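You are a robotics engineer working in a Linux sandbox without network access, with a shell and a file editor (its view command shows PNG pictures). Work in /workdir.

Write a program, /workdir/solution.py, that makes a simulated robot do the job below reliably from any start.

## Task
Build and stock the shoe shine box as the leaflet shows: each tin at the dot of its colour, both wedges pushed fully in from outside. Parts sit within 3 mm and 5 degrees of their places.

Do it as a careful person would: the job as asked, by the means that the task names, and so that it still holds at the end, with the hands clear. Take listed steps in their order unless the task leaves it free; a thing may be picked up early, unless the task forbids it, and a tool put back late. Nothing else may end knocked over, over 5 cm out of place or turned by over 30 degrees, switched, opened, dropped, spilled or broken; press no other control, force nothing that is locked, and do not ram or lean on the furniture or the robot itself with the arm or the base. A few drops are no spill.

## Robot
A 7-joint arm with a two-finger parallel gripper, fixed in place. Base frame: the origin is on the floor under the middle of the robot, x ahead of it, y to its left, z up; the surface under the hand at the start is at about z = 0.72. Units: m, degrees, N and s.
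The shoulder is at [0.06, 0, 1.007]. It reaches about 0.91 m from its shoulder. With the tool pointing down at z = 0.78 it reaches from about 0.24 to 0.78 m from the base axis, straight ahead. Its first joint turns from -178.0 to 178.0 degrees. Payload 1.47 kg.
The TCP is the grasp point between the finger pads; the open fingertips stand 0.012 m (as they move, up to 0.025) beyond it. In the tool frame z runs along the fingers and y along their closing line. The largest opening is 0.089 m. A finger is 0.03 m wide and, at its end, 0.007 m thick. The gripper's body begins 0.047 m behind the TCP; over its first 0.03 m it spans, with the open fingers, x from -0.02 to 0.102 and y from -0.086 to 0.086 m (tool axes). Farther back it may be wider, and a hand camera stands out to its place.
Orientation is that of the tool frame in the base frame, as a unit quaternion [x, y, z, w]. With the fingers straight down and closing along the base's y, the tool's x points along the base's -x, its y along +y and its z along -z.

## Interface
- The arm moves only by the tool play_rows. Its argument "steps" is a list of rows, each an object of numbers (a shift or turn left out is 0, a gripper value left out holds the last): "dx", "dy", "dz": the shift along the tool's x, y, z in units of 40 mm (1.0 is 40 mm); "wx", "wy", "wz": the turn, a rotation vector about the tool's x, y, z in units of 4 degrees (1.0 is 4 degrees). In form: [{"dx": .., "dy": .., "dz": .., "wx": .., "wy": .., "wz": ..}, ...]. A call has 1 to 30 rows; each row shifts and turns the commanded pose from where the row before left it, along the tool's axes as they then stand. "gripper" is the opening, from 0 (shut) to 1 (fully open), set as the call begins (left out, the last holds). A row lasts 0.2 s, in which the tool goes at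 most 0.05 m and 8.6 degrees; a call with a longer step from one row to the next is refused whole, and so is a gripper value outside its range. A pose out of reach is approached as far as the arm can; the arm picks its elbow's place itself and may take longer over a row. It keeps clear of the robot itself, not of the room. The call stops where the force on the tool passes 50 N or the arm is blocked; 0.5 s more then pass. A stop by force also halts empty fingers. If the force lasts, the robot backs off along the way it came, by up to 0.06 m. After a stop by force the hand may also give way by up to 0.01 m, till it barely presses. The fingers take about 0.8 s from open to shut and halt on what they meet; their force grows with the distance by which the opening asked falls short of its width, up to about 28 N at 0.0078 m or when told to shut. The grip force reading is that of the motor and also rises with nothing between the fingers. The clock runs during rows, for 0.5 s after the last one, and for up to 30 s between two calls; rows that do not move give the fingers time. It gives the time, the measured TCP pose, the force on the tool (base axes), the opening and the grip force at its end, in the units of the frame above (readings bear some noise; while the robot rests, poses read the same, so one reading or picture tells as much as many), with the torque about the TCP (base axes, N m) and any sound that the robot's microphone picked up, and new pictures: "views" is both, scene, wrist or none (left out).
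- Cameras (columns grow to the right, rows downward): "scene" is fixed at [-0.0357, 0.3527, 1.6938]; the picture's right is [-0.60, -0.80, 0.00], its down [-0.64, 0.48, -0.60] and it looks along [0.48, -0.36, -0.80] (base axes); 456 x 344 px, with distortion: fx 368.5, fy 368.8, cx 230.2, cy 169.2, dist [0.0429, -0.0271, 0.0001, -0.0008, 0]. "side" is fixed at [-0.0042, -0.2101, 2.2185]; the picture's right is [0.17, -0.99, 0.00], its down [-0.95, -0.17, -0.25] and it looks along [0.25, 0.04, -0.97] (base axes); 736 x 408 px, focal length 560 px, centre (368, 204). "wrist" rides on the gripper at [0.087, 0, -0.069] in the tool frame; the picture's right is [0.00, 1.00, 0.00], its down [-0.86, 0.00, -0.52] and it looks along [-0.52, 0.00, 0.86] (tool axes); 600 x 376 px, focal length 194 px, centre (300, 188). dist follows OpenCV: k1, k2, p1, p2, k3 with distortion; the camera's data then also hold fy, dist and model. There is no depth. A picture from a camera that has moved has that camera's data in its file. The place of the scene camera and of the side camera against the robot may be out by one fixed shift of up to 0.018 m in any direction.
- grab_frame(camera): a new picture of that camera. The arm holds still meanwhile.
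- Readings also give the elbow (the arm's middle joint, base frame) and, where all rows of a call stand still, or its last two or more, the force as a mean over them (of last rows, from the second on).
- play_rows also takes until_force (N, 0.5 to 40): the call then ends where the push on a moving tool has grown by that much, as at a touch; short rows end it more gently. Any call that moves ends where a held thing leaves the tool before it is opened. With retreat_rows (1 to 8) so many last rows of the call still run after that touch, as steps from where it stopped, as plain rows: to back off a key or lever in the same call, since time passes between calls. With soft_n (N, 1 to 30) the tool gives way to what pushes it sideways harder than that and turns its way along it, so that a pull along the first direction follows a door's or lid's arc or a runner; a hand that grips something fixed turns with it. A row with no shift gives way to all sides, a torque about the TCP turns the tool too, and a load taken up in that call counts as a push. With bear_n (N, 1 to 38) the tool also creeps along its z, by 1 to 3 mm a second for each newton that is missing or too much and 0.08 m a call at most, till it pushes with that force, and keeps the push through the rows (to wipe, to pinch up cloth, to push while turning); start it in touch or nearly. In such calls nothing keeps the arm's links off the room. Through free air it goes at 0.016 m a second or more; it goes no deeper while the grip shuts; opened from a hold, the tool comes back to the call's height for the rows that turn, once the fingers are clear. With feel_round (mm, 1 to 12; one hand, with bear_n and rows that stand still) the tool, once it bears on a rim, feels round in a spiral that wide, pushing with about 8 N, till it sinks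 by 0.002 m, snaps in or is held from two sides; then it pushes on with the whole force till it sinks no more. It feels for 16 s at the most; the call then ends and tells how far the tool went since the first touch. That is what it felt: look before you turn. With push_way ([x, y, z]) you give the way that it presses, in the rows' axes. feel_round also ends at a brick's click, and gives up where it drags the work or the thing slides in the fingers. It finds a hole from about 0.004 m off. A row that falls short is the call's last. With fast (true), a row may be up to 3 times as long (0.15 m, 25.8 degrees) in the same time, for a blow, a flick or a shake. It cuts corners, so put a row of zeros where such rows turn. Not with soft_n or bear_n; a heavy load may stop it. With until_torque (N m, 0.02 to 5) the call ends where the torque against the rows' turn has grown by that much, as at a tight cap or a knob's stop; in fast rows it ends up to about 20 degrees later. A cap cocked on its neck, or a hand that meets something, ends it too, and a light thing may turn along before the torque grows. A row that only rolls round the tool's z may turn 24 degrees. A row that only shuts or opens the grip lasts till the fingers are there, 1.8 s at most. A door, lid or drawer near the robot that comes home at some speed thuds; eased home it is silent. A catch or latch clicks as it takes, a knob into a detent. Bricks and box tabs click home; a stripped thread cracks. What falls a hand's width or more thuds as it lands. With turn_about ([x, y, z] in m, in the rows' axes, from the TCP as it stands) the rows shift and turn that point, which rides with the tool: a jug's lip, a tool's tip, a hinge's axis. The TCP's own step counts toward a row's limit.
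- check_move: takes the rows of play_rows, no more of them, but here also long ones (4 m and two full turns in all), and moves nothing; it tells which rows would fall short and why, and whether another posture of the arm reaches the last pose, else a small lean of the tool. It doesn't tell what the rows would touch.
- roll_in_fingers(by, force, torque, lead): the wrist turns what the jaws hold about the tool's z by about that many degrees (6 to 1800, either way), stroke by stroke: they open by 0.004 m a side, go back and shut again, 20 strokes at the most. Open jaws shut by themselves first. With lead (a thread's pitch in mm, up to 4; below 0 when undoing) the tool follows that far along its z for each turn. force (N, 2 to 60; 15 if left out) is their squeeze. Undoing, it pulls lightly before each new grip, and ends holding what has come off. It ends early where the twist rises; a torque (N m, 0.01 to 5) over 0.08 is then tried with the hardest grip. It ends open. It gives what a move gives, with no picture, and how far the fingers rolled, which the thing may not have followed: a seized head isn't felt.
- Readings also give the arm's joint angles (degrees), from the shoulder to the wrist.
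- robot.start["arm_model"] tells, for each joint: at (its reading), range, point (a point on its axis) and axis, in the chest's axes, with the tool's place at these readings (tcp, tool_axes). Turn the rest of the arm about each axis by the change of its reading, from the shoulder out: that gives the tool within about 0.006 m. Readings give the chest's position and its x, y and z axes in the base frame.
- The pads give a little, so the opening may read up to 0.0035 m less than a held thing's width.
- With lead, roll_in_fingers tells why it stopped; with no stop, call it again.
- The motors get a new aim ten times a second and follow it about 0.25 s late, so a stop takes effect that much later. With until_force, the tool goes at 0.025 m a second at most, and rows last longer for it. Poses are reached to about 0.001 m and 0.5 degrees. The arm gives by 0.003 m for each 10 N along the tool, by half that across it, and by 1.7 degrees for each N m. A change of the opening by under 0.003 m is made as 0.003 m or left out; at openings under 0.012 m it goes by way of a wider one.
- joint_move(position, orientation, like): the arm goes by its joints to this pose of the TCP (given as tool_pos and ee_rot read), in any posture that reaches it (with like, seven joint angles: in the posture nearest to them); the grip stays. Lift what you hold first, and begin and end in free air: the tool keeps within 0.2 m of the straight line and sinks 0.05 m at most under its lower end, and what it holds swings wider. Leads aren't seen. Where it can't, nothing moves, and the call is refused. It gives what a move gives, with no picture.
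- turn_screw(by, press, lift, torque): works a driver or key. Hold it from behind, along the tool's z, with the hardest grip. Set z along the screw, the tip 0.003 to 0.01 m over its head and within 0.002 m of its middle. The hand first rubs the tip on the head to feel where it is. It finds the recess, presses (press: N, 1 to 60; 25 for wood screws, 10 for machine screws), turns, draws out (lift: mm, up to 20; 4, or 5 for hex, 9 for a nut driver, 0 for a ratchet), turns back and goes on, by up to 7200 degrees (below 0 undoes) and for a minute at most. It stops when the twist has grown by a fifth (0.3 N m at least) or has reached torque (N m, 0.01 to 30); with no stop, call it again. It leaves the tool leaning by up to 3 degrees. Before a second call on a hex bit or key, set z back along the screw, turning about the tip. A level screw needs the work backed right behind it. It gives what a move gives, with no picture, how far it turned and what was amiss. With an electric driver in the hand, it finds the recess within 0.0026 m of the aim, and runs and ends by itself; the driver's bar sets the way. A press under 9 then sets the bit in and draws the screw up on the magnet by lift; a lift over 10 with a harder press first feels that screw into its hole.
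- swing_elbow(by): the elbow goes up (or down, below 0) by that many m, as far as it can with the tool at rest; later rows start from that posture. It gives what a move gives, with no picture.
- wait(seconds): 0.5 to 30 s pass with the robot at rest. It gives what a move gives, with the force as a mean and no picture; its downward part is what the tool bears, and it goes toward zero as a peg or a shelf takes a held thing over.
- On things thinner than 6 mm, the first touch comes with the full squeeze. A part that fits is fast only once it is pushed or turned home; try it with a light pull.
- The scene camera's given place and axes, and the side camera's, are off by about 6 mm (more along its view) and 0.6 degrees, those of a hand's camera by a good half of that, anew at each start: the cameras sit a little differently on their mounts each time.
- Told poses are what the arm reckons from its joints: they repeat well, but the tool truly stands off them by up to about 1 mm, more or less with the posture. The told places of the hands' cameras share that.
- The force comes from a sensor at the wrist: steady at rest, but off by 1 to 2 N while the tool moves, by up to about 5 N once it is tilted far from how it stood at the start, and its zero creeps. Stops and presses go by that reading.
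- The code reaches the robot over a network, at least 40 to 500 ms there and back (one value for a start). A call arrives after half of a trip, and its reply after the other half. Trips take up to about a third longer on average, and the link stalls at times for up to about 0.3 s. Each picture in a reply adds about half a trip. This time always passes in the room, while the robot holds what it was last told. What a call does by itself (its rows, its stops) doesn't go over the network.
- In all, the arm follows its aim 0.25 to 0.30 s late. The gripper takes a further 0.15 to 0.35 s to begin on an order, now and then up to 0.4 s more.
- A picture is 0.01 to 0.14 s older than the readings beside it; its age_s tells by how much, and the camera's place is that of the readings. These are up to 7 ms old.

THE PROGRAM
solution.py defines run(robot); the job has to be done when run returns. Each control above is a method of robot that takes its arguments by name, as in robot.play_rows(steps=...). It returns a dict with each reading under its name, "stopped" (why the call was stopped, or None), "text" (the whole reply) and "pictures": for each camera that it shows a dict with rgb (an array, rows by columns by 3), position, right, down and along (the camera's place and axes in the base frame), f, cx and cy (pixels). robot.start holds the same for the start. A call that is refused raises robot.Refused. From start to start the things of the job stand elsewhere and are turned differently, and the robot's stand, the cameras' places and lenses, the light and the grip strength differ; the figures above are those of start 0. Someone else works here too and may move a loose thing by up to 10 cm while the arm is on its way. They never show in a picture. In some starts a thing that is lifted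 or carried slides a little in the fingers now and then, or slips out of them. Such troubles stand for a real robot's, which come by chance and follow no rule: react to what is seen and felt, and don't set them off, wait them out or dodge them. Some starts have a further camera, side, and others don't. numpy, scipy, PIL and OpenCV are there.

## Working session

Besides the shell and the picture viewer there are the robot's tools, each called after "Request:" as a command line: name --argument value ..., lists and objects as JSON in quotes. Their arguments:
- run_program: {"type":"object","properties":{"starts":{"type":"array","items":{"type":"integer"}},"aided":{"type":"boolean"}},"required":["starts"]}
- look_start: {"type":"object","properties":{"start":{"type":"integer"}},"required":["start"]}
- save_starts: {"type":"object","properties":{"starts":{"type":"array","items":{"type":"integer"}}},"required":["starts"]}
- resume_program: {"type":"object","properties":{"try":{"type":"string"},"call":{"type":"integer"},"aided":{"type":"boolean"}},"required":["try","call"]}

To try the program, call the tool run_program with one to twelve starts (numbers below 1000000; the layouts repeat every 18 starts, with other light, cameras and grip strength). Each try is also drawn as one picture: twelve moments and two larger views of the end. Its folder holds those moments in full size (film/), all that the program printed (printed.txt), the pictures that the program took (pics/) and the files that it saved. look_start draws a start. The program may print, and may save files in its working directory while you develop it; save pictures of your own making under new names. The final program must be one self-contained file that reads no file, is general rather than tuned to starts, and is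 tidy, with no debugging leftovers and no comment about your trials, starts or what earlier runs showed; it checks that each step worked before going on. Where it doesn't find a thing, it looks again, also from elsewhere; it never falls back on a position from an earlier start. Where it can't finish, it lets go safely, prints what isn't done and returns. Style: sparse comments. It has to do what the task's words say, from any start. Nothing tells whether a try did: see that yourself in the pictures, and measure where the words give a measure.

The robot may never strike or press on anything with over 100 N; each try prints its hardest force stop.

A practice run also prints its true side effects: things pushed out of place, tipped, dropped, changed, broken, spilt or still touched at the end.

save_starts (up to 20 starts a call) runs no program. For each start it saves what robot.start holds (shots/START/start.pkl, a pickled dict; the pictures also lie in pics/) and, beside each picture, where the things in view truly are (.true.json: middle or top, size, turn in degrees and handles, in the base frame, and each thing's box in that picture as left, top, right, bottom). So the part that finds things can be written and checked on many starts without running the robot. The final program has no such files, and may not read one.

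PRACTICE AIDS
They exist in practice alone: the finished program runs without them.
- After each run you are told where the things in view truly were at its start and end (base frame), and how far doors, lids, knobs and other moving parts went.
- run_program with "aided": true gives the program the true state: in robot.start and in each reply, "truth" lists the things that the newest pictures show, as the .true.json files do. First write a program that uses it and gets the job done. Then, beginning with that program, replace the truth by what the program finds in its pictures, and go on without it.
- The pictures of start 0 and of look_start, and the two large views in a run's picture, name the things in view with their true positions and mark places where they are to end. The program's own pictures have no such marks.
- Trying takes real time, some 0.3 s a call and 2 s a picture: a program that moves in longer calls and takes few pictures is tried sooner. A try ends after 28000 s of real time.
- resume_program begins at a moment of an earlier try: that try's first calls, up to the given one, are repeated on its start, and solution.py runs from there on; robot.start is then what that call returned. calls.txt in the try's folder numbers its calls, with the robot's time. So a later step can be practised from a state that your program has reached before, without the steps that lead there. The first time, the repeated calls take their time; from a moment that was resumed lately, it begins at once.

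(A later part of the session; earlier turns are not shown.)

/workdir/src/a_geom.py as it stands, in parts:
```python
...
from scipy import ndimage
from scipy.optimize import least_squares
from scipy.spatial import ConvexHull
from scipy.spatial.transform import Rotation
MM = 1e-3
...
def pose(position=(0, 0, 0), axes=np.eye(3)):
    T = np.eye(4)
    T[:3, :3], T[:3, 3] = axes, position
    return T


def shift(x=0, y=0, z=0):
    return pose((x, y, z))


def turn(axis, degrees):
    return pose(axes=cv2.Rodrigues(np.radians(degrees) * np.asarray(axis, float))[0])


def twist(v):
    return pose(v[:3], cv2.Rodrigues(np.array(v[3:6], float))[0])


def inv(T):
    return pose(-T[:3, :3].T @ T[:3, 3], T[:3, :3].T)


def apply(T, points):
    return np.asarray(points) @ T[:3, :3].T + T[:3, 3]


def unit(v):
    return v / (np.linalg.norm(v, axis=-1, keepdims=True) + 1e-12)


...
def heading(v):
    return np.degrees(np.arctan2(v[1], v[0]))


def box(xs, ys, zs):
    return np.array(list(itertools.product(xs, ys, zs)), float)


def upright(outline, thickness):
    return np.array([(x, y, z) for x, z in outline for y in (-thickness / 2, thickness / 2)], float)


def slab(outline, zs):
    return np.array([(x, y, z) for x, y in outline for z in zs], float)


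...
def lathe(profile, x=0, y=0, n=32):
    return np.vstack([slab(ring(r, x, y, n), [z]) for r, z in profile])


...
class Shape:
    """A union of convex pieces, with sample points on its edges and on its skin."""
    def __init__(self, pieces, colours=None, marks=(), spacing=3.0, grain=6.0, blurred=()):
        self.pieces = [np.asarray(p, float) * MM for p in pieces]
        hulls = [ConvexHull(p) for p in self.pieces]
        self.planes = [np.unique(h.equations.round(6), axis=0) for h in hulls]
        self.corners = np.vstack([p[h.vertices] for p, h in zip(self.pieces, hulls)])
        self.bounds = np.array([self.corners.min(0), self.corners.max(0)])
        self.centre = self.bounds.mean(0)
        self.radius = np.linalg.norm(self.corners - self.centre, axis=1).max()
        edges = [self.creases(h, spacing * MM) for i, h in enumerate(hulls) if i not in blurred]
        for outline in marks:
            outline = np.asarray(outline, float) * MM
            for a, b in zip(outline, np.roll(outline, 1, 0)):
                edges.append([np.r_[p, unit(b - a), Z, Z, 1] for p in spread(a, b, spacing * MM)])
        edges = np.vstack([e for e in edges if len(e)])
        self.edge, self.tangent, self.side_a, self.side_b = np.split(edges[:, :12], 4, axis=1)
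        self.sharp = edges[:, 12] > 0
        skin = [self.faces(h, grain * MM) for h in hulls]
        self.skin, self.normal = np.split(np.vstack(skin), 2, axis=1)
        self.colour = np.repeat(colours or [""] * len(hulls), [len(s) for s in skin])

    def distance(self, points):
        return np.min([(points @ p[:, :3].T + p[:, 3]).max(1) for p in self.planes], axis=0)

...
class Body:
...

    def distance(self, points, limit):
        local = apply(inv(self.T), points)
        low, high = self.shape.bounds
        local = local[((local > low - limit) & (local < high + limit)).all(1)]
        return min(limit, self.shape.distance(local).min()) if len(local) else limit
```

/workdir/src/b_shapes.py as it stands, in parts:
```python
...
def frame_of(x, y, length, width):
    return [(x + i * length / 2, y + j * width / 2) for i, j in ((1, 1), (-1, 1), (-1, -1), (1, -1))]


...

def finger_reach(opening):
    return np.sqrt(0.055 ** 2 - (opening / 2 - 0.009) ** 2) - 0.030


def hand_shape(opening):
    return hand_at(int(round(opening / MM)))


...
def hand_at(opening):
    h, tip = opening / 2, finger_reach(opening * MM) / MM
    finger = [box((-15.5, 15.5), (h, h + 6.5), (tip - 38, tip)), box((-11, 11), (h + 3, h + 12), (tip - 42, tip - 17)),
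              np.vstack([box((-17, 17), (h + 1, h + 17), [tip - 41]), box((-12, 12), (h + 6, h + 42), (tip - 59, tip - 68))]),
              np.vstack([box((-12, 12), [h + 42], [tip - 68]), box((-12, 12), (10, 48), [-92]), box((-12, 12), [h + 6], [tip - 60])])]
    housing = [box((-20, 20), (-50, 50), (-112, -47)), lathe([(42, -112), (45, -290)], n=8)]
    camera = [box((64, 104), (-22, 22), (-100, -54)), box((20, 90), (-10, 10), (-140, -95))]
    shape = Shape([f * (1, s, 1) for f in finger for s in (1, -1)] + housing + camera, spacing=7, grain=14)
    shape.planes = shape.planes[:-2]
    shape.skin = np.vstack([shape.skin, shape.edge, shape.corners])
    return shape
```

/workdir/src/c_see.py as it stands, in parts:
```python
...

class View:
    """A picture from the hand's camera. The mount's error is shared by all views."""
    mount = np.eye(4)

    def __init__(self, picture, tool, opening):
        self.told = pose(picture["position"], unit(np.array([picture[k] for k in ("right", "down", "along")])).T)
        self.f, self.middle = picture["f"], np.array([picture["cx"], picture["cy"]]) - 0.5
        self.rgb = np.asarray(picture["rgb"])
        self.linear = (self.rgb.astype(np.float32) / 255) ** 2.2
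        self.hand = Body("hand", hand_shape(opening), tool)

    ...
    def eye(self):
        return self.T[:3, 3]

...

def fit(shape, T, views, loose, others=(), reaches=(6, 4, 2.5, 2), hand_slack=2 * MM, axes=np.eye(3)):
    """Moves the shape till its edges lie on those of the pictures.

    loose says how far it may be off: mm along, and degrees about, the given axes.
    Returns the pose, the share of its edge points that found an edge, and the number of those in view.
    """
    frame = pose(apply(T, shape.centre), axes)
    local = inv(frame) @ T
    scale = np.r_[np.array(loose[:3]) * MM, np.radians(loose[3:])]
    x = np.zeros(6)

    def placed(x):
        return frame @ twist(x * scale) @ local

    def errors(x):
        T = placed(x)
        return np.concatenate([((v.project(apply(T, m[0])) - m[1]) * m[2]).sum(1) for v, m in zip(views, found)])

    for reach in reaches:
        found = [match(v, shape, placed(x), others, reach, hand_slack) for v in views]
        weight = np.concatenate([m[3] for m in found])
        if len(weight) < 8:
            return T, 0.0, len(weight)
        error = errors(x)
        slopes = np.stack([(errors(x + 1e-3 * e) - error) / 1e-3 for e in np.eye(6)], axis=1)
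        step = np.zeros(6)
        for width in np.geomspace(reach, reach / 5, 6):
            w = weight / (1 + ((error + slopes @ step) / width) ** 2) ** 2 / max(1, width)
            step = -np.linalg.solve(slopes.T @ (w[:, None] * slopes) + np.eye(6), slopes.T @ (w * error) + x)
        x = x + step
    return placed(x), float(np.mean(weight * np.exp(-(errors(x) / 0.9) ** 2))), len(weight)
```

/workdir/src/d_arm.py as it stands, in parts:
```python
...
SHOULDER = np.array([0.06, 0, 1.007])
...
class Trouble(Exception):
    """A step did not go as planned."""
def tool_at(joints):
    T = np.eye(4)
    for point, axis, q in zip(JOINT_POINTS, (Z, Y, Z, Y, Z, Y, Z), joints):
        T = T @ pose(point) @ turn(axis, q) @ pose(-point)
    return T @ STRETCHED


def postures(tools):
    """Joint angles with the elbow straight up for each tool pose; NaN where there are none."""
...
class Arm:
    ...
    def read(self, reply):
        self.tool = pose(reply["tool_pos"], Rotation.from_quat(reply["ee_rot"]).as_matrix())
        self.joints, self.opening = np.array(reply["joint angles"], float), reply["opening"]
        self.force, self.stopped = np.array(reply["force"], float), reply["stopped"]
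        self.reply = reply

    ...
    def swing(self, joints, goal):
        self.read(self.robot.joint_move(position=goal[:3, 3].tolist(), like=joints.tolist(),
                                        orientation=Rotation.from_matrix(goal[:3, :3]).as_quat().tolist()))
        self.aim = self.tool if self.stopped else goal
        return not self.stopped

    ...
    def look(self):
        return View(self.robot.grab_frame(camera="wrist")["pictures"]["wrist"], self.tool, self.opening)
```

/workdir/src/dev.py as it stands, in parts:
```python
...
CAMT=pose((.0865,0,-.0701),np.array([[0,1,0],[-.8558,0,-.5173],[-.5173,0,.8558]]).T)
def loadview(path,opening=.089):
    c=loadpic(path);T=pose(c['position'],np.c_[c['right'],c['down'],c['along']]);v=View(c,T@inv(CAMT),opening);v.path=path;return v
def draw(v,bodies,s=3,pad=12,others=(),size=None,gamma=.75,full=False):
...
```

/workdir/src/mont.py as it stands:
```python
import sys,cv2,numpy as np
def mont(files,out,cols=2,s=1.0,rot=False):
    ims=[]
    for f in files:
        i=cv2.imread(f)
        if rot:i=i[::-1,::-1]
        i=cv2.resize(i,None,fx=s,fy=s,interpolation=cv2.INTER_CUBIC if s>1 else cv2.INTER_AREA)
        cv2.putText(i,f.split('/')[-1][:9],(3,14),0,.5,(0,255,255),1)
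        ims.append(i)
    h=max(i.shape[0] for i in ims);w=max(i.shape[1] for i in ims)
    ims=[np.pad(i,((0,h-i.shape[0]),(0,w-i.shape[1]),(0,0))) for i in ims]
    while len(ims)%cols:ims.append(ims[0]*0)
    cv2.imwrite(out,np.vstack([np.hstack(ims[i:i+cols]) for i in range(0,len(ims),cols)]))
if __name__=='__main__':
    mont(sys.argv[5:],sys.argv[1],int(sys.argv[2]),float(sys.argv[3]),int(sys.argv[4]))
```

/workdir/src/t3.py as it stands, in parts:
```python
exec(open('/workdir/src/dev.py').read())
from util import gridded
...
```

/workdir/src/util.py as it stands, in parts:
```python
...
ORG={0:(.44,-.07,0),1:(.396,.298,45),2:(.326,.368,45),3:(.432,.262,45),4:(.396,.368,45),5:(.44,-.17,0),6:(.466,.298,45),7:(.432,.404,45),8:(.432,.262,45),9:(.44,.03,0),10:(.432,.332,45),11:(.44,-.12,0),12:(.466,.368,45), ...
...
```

View /workdir/v/m.png

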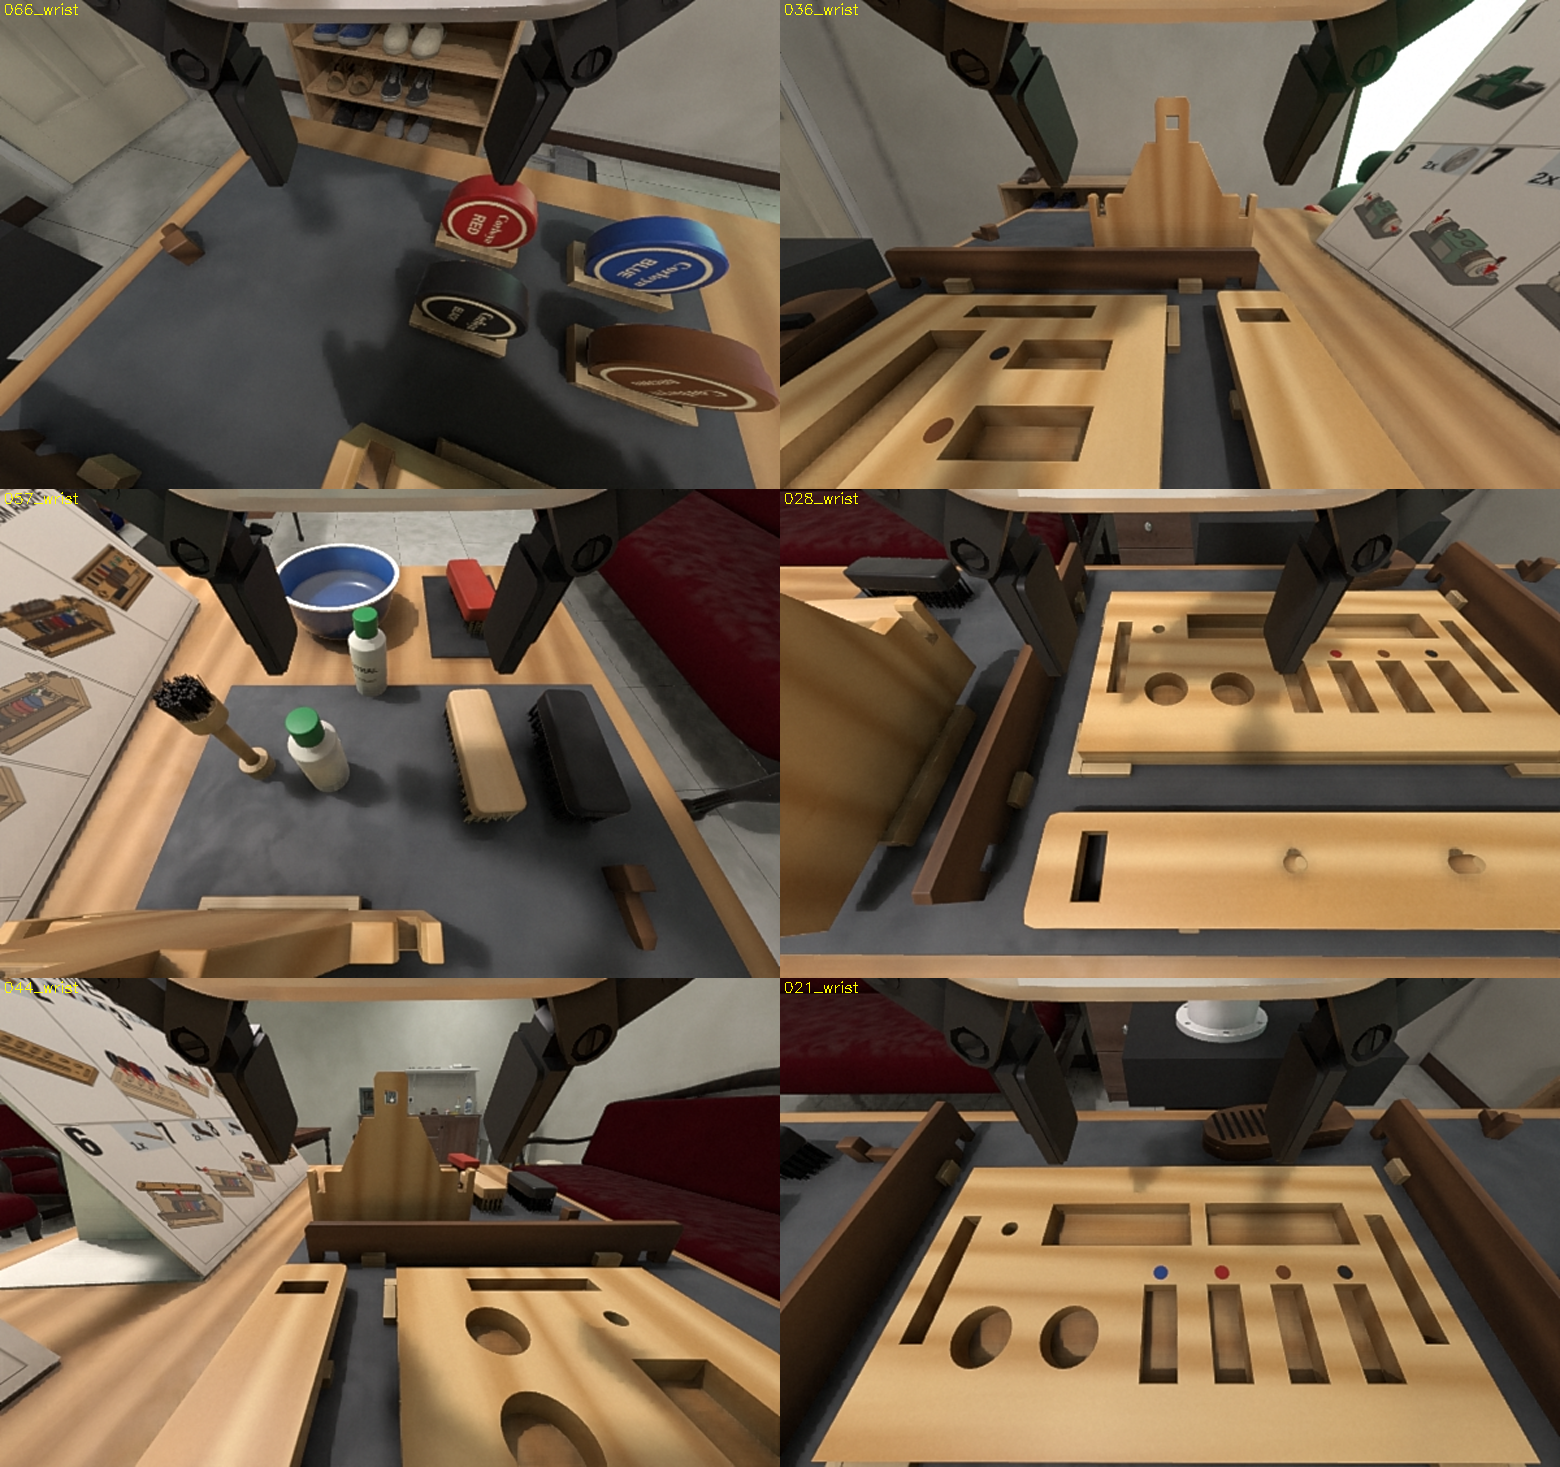

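```bash
cd /workdir; python - <<'E'
import re
s=open('src/a_geom.py').read()
s=s.replace('''        self.colour = np.repeat(colours or [""] * len(hulls), [len(s) for s in skin])
''','''        self.colour = np.repeat(colours or [""] * len(hulls), [len(s) for s in skin])
        self.probes = np.vstack([self.corners, self.skin, self.edge[self.sharp][::2]])
''')
i=s.index('    def distance(self, points, limit):')
s=s[:i]+'''    def gap(self, other, limit):
        """The distance to another body, up to the limit; below zero where they overlap."""
        if np.linalg.norm(self.centre - other.centre) < self.shape.radius + other.shape.radius + limit:
            for a, b in ((self, other), (other, self)):
                local = apply(inv(a.T) @ b.T, b.shape.probes)
                low, high = a.shape.bounds
                local = local[((local > low - abs(limit)) & (local < high + abs(limit))).all(1)]
                if len(local):
                    limit = min(limit, a.shape.distance(local).min())
        return limit
'''
s=s.replace("from scipy.optimize import least_squares\n","")
open('src/a_geom.py','w').write(s)

s=open('src/b_shapes.py').read()
s=s.replace("    shape.skin = np.vstack([shape.skin, shape.edge, shape.corners])\n","")
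s=s.replace('''

def finger_reach''','''HEEL = [(-70, 8), (-67.3, 16), (-60, 21.8), (-20, 21.8)]
SOLE = [(-20, 21.8), (25, 27.8), (55, 22.5), (67.5, 10), (70, 3)]
FOOTREST = Shape([slab([(x, s * y) for x, y in half for s in (1, -1)], (0, 19.5)) for half in (HEEL, SOLE)]
                 + [box((-30.5, -23), (-19, 19), (19.5, 25.5))], ["brown", "brown", "black"],
                 [slab(frame_of(x, 0, 4, 36), [20]) for x in np.arange(8) * 9 - 6.2])
BOWL = Shape([lathe([(45, 0), (70, 50)])], ["blue"], spacing=6, grain=10)


def block(xs, ys, zs):
    return Shape([box(xs, ys, zs)], spacing=1000, grain=1000)


# These are placed from the middle of the plate's top.
MAT = block((-178, 182), (-455, 455), (-31, -22))
TABLE = block((-600, 900), (-1000, 1000), (-200, -31))
LEAFLETS = Shape([upright([(235, -31), (380, 255), (600, 255), (600, -31)], 1400)], spacing=1000, grain=1000)
UNSEEN = block((-250, 300), (-750, 600), (-31, 140))
COLUMN = Shape([lathe([(85, 700), (85, 1100)], 60, n=12), box((-150, 190), (-130, 130), (600, 755))], spacing=40, grain=50)


def finger_reach''')
open('src/b_shapes.py','w').write(s)

s=open('src/c_see.py').read()
s=s.replace('''def fit(shape, T, views, loose, others=(), reaches=(6, 4, 2.5, 2), hand_slack=2 * MM, axes=np.eye(3)):''','''def fit(shape, T, views, loose, others=(), reaches=(6, 4, 2.5, 2), hand_slack=2 * MM, axes=np.eye(3)):''')
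s=s.replace('''    loose says how far it may be off: mm along, and degrees about, the given axes.
''','''    loose says how far it may be off: mm along, and degrees about, the given axes; six more values free the mount.
''')
s=s.replace('''    local = inv(frame) @ T
    scale = np.r_[np.array(loose[:3]) * MM, np.radians(loose[3:])]
    x = np.zeros(6)

    def placed(x):
        return frame @ twist(x * scale) @ local
''','''    local, mount = inv(frame) @ T, View.mount
    scale = np.array(loose) * np.resize([MM] * 3 + [np.radians(1)] * 3, len(loose))
    x, prior = np.zeros(len(loose)), np.eye(len(loose))

    def placed(x):
        if len(x) > 6:
            View.mount = mount @ twist((x * scale)[6:])
        return frame @ twist(x * scale) @ local
''')
s=s.replace("for e in np.eye(6)], axis=1)","for e in prior], axis=1)").replace("step = np.zeros(6)","step = 0 * x").replace("slopes) + np.eye(6),","slopes) + prior,")
s=s.replace('''    def __init__(self, picture, tool, opening):''','''    def __init__(self, picture, opening):''')
s=s.replace('''hand_shape(opening), tool)''','''hand_shape(opening), self.told @ inv(CAMERA))''')
s=s.replace('''class View:''','''CAMERA = pose((0.0865, 0, -0.0701), np.array([(0, 1, 0), (-0.8558, 0, -0.5173), (-0.5173, 0, 0.8558)]).T)


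class View:''')
open('src/c_see.py','w').write(s)
s=open('src/d_arm.py').read()
s=s.replace('["wrist"], self.tool, self.opening)','["wrist"], self.opening)')
open('src/d_arm.py','w').write(s)
s=open('src/dev.py').read()
s=s.replace("v=View(c,T@inv(CAMT),opening)","v=View(c,opening)")
open('src/dev.py','w').write(s)
E
cat > src/e_move.py <<'E'


DOWN = pose(axes=np.diag([1, -1, -1]))


def outward(point):
    return unit((point - SHOULDER) * (1, 1, 0))


class Mover(Arm):
    """Moves the hand, and what it holds, clear of the bodies that it knows."""

    def __init__(self, robot):
        super().__init__(robot)
        self.fixtures = [Body("column", COLUMN, np.eye(4))]
        self.parts = []
        self.held, self.hold = None, None

    def standing(self, *apart):
        return [b for b in self.parts if b.T is not None and b is not self.held and b not in apart]

    def gap(self, movers, limit, *apart):
        for a, b in itertools.product(movers, self.standing(*apart) + self.fixtures):
            limit = a.gap(b, limit) if b not in apart else limit
        return limit

    def moving(self, tool):
        load = [Body("load", self.held.shape, tool @ self.hold)] if self.held else []
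        return [Body("hand", hand_shape(self.opening), tool)] + load

    def clear_way(self, stops, room=0.025):
        """Whether the way through these postures keeps its distance, as far as its two ends allow."""
        tools = []
        for a, b in zip(stops, stops[1:]):
            n = int(np.abs(b - a) @ (0.6, 0.5, 0.3, 0.4, 0.2, 0.3, 0.15) * np.radians(1) / 0.025) + 2
            tools += [tool_at(q) for q in np.linspace(a, b, n)]
        ends = [(T[:3, 3], self.gap(self.moving(T), room)) for T in (tools[0], tools[-1])]
        for T in tools[len(tools) // 2::4] + tools:
            need = min([room] + [gap - MM + 0.2 * np.linalg.norm(T[:3, 3] - place) for place, gap in ends])
            if self.gap(self.moving(T), need) < need:
                return False
        return True

    @staticmethod
    def raised(tool, height):
        inward = -outward(tool[:3, 3])
        steps = sorted(np.arange(-0.1, 0.3, 0.02), key=abs)
        joints = postures([pose(s * inward + max(0, height - tool[2, 3]) * Z) @ tool for s in steps])
        return [q for q in joints if not np.isnan(q[0])][:1]

    def route(self, goal):
        end = postures(goal)[0]
        if np.isnan(end[0]):
            raise Trouble("the pose is out of reach")
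        if self.clear_way([self.joints, end]):
            return [end]
        for rise in (0.03, 0.07, 0.12, 0.18, 0.25, 0.32):
            height = max(self.tool[2, 3], goal[2, 3]) + rise
            first, second = self.raised(self.tool, height), self.raised(goal, height)
            for by_way_of in (first, second, first + second):
                if self.clear_way([self.joints] + by_way_of + [end]):
                    return by_way_of + [end]
        raise Trouble("there is no free way")

    def travel(self, goal):
        for stop in self.route(goal):
            for joints in np.linspace(self.joints, stop, int(abs(stop[0] - self.joints[0]) / 55) + 2)[1:]:
                try:
                    arrived = self.swing(joints, tool_at(joints))
                except self.robot.Refused as refusal:
                    raise Trouble(f"a move was refused: {refusal}")
                if not arrived:
                    raise Trouble(f"a move was {self.stopped}")

    def vantages(self, target, distance, yaw):
        """Tool poses that show the target, best first. At yaw, the camera's side of the hand is to point."""
        out = outward(target)
        sight = CAMERA[:3, 3] + distance * unit(np.array([-0.25, 0, 1]))
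        choices = itertools.product((0, 20, -20, 45, -45, 75, -75, 110, -110, 180), (0, 12, -12, 24, 36, 48), (0, 0.05, 0.1))
        choices = sorted(choices, key=lambda c: abs(c[0]) / 2 + abs(c[1]) + 400 * c[2])
        tools = np.array([pose(target) @ turn(np.cross(out, Z), lean) @ turn(Z, yaw + aside) @ DOWN @ pose(-sight - back * Z)
                          for aside, lean, back in choices])
        return (T for T in tools[~np.isnan(postures(tools)[:, 0])] if self.gap(self.moving(T), 0.02) >= 0.02)

    def look_at(self, target, distance, yaw):
        """A view of the target, or none if the hand can't get to one; as a list."""
        for tool in itertools.islice(self.vantages(target, distance, yaw), 1):
            self.travel(tool)
            return [self.look()]
        return []
E
cat > src/build.py <<'E'
import sys,glob
s=''.join(open(f).read() for f in sorted(glob.glob('/workdir/src/[a-h]_*.py')))
for f in sys.argv[1:]: s+='\n\n'+open('/workdir/src/'+f).read()
compile(s,'solution.py','exec');open('/workdir/solution.py','w').write(s);print(len(s.splitlines()),'lines')
E
cat > src/x_survey.py <<'E'
import os,sys,time
sys.path.insert(0,'/workdir/src')
from util import ORG
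def run(robot):
    n=int(os.getcwd().split('start')[-1])%18
    m=Mover(robot);x,y,a=ORG[n]
    B=shift(x,y,.751)@turn(Z,a)@shift(-.003)
    az=heading(outward(m.tool[:3,3]))
    m.look()
    for d in (0,):
        m.travel(pose(SHOULDER)@turn(Z,az+d)@shift(.42,0,.08)@turn(Y,-15)@DOWN);m.look()
    m.fixtures+=[Body('table',TABLE,B),Body('mat',MAT,B),Body('leaflets',LEAFLETS,B),Body('unseen',UNSEEN,B)]
    t=time.process_time()
    for yaw in (-110,-40,40,110):
        m.look_at(B[:3,3],.26,a+yaw)
    for px,py in [(.1,.33),(-.09,.33),(-.09,.12),(.1,.12),(.1,-.12),(-.09,-.12),(-.09,-.32),(.1,-.32),(.1,-.5),(-.09,-.5)]:
        if not m.look_at(apply(B,(px,py,-.02)),.28,a):print('none',px,py)
    print('t',m.reply['time_s'],round(time.process_time()-t,1))
E
python src/build.py x_survey.py
cat > src/mock.py <<'E'
exec(open('/workdir/src/dev.py').read())
class Refused(Exception):pass
class Mock:
    Refused=Refused
    def __init__(s,n):
        s.start=pickle.load(open(f'/workdir/shots/{n}/start.pkl','rb'));s.r=dict(s.start);s.T=pose(s.r['tool_pos'],Rotation.from_quat(s.r['ee_rot']).as_matrix());s.calls=0;s.log=[]
    def rep(s):
        s.calls+=1;s.r.update(tool_pos=s.T[:3,3].copy(),ee_rot=Rotation.from_matrix(s.T[:3,:3]).as_quat(),time_s=s.calls);return dict(s.r)
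    def joint_move(s,position,orientation,like):
        s.T=pose(position,Rotation.from_quat(orientation).as_matrix());s.r['joint angles']=like;s.log.append(np.round(like));return s.rep()
    def play_rows(s,steps,gripper=None,**k):
        for r in steps:s.T=s.T@twist(np.r_[[r.get(k,0)*.04 for k in('dx','dy','dz')],[np.radians(4*r.get(k,0)) for k in('wx','wy','wz')]])
        if gripper is not None:s.r['opening']=gripper*.089
        q=postures(s.T)[0]
        if not np.isnan(q[0]):s.r['joint angles']=q
        return s.rep()
    def grab_frame(s,camera):
        C=s.T@CAMERA;return dict(pictures=dict(wrist=dict(s.start['pictures']['wrist'],position=C[:3,3],right=C[:3,0],down=C[:3,1],along=C[:3,2])))
E
cat > /tmp/a.py <<'E'
exec(open('/workdir/src/mock.py').read());exec(open('/workdir/src/x_survey.py').read())
for n in range(18):
    os.makedirs(f'/tmp/start{n}',exist_ok=True);os.chdir(f'/tmp/start{n}');r=Mock(n);run(r)
    if n in(0,16):print(np.array(r.log))
E
python /tmp/a.py
```

```text
585 lines
t 16 0.4
[[  52.  -31.  -29.  119.  -16.   77.  -70.]
 [  12.  -23.   -0.  125.    0.   64.    0.]
 [  -7.  -13.   -0.  137.   -0.   57.  103.]
 [  -9.  -18.   -0.  141.    0.   57.   31.]
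 [ -13.  -17.   -0.  140.   -0.   57.  -53.]
 [ -13.  -12.   -0.  135.   -0.   56. -123.]
 [  30.   13.    0.  107.    0.   60.   30.]
 [  44.  -16.   -0.  140.    0.   57.   44.]
 [  11.  -39.   -0.  156.    0.   63.   11.]
 [   6.    1.    0.  122.    0.   57.    6.]
 [ -23.    7.    0.  114.    0.   59.  -23.]
 [ -35.  -26.   -0.  147.    0.   58.  -35.]
 [ -55.    3.    0.  120.    0.   58.  -55.]
 [ -40.   27.    0.   86.    0.   67.  -40.]
 [ -51.   33.    0.   74.    0.   61.  -51.]
 [ -65.   34.    0.   76.   -0.   70.  -65.]]
t 15 0.3
t 15 0.4
t 15 0.3
t 16 0.4
t 16 0.4
t 15 0.4
t 15 0.4
t 16 0.3
t 15 0.4
t 16 0.4
t 15 0.4
t 15 0.4
t 16 0.4
t 16 0.4
t 16 0.4
t 15 0.4
[[  22.  -23.   -0.  125.   -0.   64.    0.]
 [  17.  -21.   -0.  144.   -0.   57.  127.]
 [  17.  -27.   -0.  148.    0.   59.   57.]
 [  12.  -29.   -0.  149.    0.   59.  -28.]
 [  10.  -23.   -0.  145.    0.   58. -100.]
 [  45.   22.    0.   93.    0.   64.   45.]
 [  62.    1.    0.  122.    0.   57.   62.]
 [  42.  -33.   -0.  153.    0.   60.   42.]
 [  26.   -1.   -0.  124.    0.   57.   26.]
 [  -6.   -9.   -0.  133.    0.   56.   -6.]
 [ -10.  -53.   -0.  163.    0.   70.  -10.]
 [ -48.  -27.   -0.  148.    0.   58.  -48.]
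 [ -30.    3.    0.  120.    0.   58.  -30.]
 [ -46.   24.    0.   91.    0.   65.  -46.]
 [ -63.    3.    0.  120.   -0.   58.  -63.]]
t 15 0.3
```

Request:
run_program --starts '[16,5]'

```text
start 16: the program ran to its end; ended at 40 s after 31 calls; force stops 0; side effects: none; picture: runs/007_start16/film.png
truly, at the start (base frame, m): pine end panel middle [0.475, 0.34, 0.807], turned -90.0 degrees; dark side slat middle [0.39, 0.28, 0.748], turned 0.0 degrees; dark wedge middle [0.24, 0.219, 0.739], turned 161.0 degrees; black buffing brush middle [0.259, -0.41, 0.739], turned 170.0 degrees; white cream bottle middle [0.404, -0.41, 0.735], turned 150.0 degrees; pine end panel middle [0.475, -0.18, 0.807], turned -90.0 degrees; dark side slat middle [0.39, -0.12, 0.748], turned 0.0 degrees; dark wedge middle [0.477, -0.222, 0.739], turned 133.0 degrees; beige buffing brush middle [0.279, -0.273, 0.746], turned 105.0 degrees; white cream bottle middle [0.537, -0.42, 0.734], turned 179.0 degrees; black polish tin middle [0.425, 0.415, 0.757], turned -161.0 degrees; brown polish tin middle [0.515, 0.415, 0.757], turned -161.0 degrees; red polish tin middle [0.425, 0.475, 0.757], turned -161.0 degrees; blue polish tin middle [0.515, 0.475, 0.757], turned -161.0 degrees; round polish dauber middle [0.515, -0.28, 0.777], turned -90.0 degrees; pine top bar middle [0.521, 0.09, 0.748], turned 86.0 degrees
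truly, at the end (base frame, m): pine end panel middle [0.475, 0.34, 0.807], turned -90.0 degrees; dark side slat middle [0.39, 0.28, 0.748], turned 0.0 degrees; dark wedge middle [0.24, 0.219, 0.739], turned 161.0 degrees; black buffing brush middle [0.259, -0.41, 0.739], turned 170.0 degrees; white cream bottle middle [0.404, -0.41, 0.735], turned 150.0 degrees; pine end panel middle [0.475, -0.18, 0.807], turned -90.0 degrees; dark side slat middle [0.39, -0.12, 0.748], turned 0.0 degrees; dark wedge middle [0.477, -0.222, 0.739], turned 133.0 degrees; beige buffing brush middle [0.279, -0.273, 0.746], turned 105.0 degrees; white cream bottle middle [0.537, -0.42, 0.734], turned 179.0 degrees; black polish tin middle [0.425, 0.415, 0.757], turned -161.0 degrees; brown polish tin middle [0.515, 0.415, 0.757], turned -161.0 degrees; red polish tin middle [0.425, 0.475, 0.757], turned -161.0 degrees; blue polish tin middle [0.515, 0.475, 0.757], turned -161.0 degrees; round polish dauber middle [0.515, -0.28, 0.777], turned -90.0 degrees; pine top bar middle [0.521, 0.09, 0.748], turned 86.0 degrees
t 39.9 0.5

start 5: the program ran to its end; ended at 49 s after 32 calls; force stops 0; side effects: none; picture: runs/007_start5/film.png
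truly, at the start (base frame, m): pine end panel middle [0.525, 0.09, 0.807], turned -90.0 degrees; dark side slat middle [0.44, 0.03, 0.748], turned 0.0 degrees; dark wedge middle [0.269, 0.129, 0.739], turned 66.0 degrees; black buffing brush middle [0.474, -0.522, 0.746], turned 110.0 degrees; white cream bottle middle [0.361, -0.671, 0.753], turned -66.0 degrees; pine end panel middle [0.525, -0.43, 0.807], turned -90.0 degrees; dark side slat middle [0.44, -0.37, 0.748], turned 0.0 degrees; dark wedge middle [0.319, -0.454, 0.739], turned -77.0 degrees; beige buffing brush middle [0.377, -0.503, 0.746], turned 97.0 degrees; white cream bottle middle [0.314, -0.29, 0.768], turned -148.0 degrees; black polish tin middle [0.475, 0.165, 0.757], turned -167.0 degrees; brown polish tin middle [0.565, 0.165, 0.757], turned -167.0 degrees; red polish tin middle [0.475, 0.225, 0.757], turned -167.0 degrees; blue polish tin middle [0.565, 0.225, 0.757], turned -167.0 degrees; round polish dauber middle [0.565, -0.53, 0.777], turned -90.0 degrees; pine top bar middle [0.582, -0.17, 0.748], turned -90.0 degrees
truly, at the end (base frame, m): pine end panel middle [0.525, 0.09, 0.807], turned -90.0 degrees; dark side slat middle [0.44, 0.03, 0.748], turned 0.0 degrees; dark wedge middle [0.269, 0.129, 0.739], turned 66.0 degrees; black buffing brush middle [0.474, -0.522, 0.746], turned 110.0 degrees; white cream bottle middle [0.361, -0.671, 0.753], turned -66.0 degrees; pine end panel middle [0.525, -0.43, 0.807], turned -90.0 degrees; dark side slat middle [0.44, -0.37, 0.748], turned 0.0 degrees; dark wedge middle [0.319, -0.454, 0.739], turned -77.0 degrees; beige buffing brush middle [0.377, -0.503, 0.746], turned 97.0 degrees; white cream bottle middle [0.314, -0.29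, 0.768], turned -148.0 degrees; black polish tin middle [0.475, 0.165, 0.757], turned -167.0 degrees; brown polish tin middle [0.565, 0.165, 0.757], turned -167.0 degrees; red polish tin middle [0.475, 0.225, 0.757], turned -167.0 degrees; blue polish tin middle [0.565, 0.225, 0.757], turned -167.0 degrees; round polish dauber middle [0.565, -0.53, 0.777], turned -90.0 degrees; pine top bar middle [0.582, -0.17, 0.748], turned -90.0 degrees
t 48.5 0.5
```

```bash
cd /workdir; ls runs/007_start16/pics | head -4; python src/mont.py v/m.png 4 0.7 1 runs/007_start16/pics/*_wrist.png
```

```text
000_scene.json
000_scene.png
000_side.json
000_side.png
```

View /workdir/v/m.png

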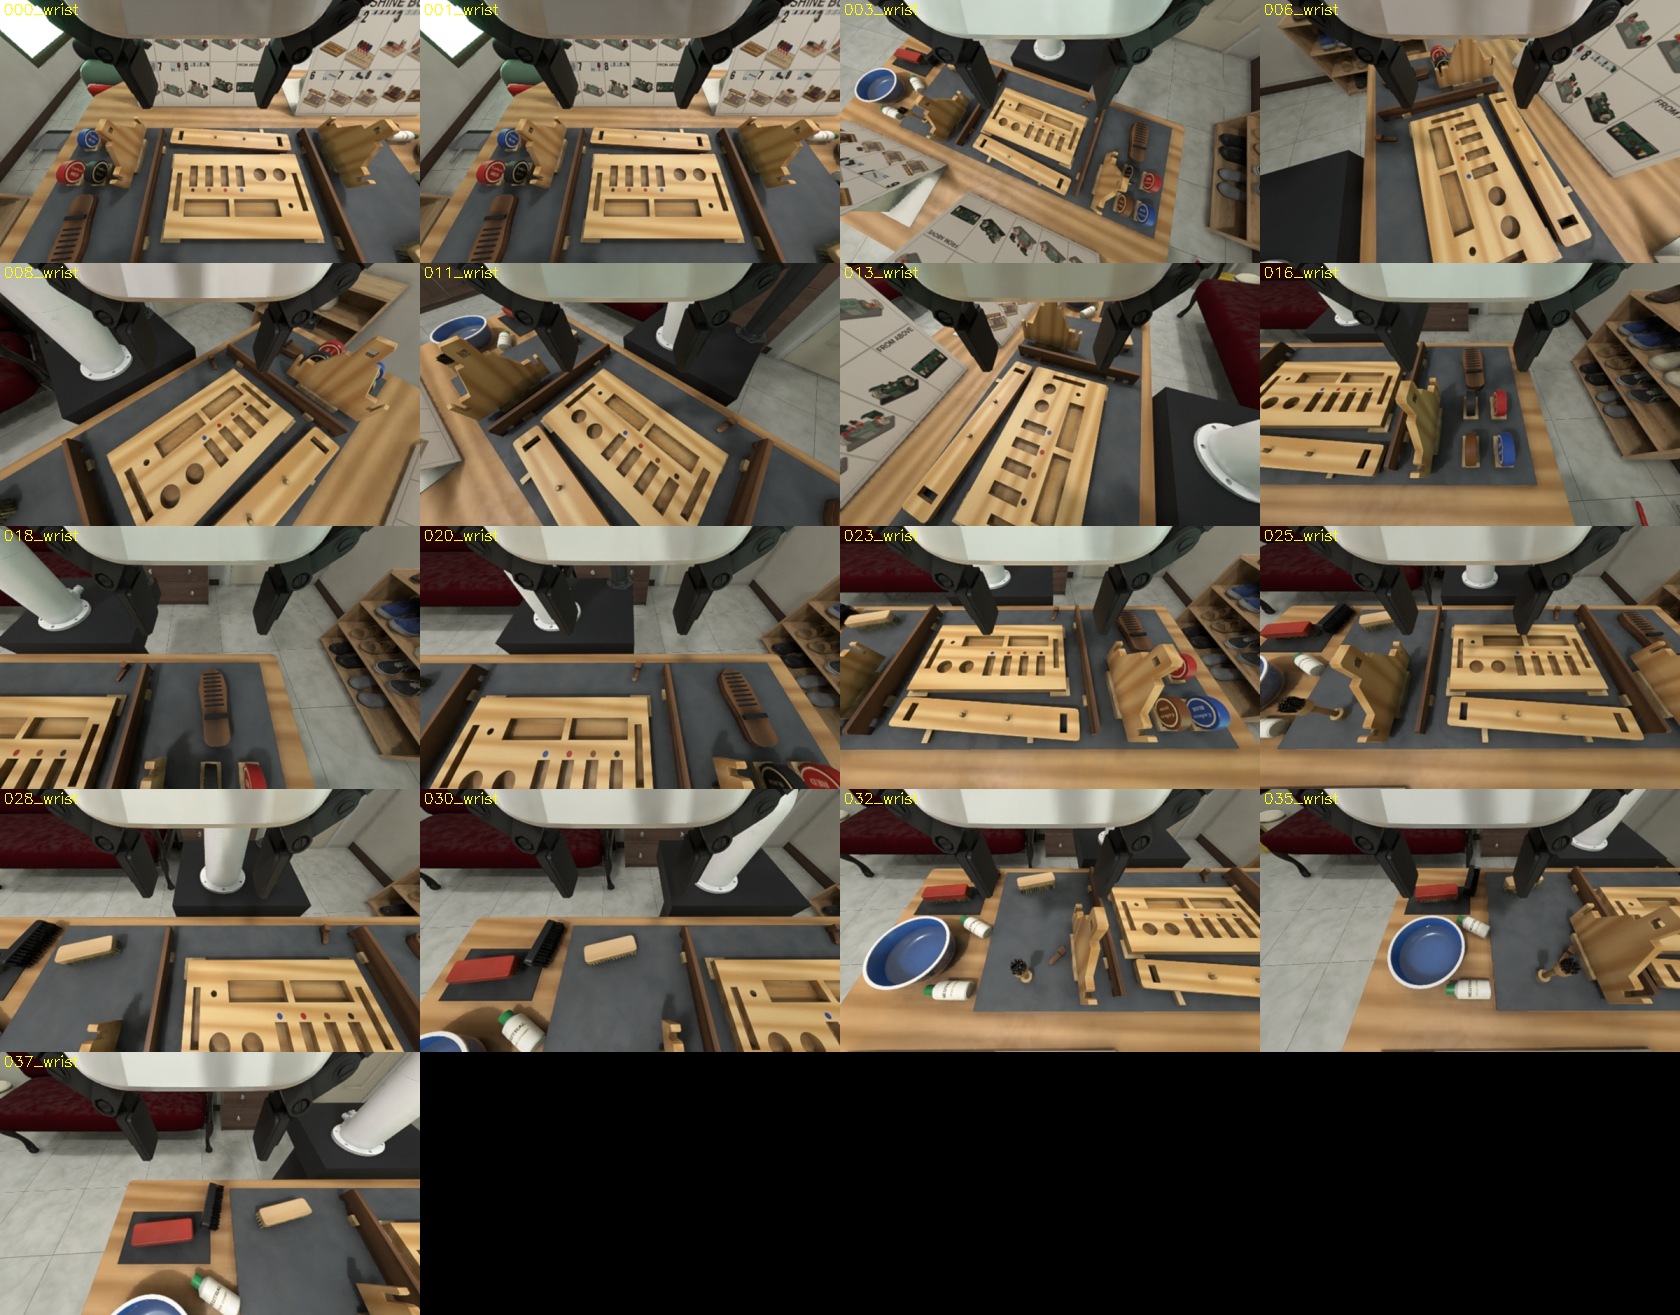

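```bash
cd /workdir; sed -i 's/(-\.09,/(-.05,/g; s/(\.1,/(.11,/g' src/x_survey.py; grep -n "px,py in" src/x_survey.py; python src/build.py x_survey.py
```

```text
16:    for px,py in [(.11,.33),(-.05,.33),(-.05,.12),(.11,.12),(.11,-.12),(-.05,-.12),(-.05,-.32),(.11,-.32),(.11,-.5),(-.05,-.5)]:
585 lines
```

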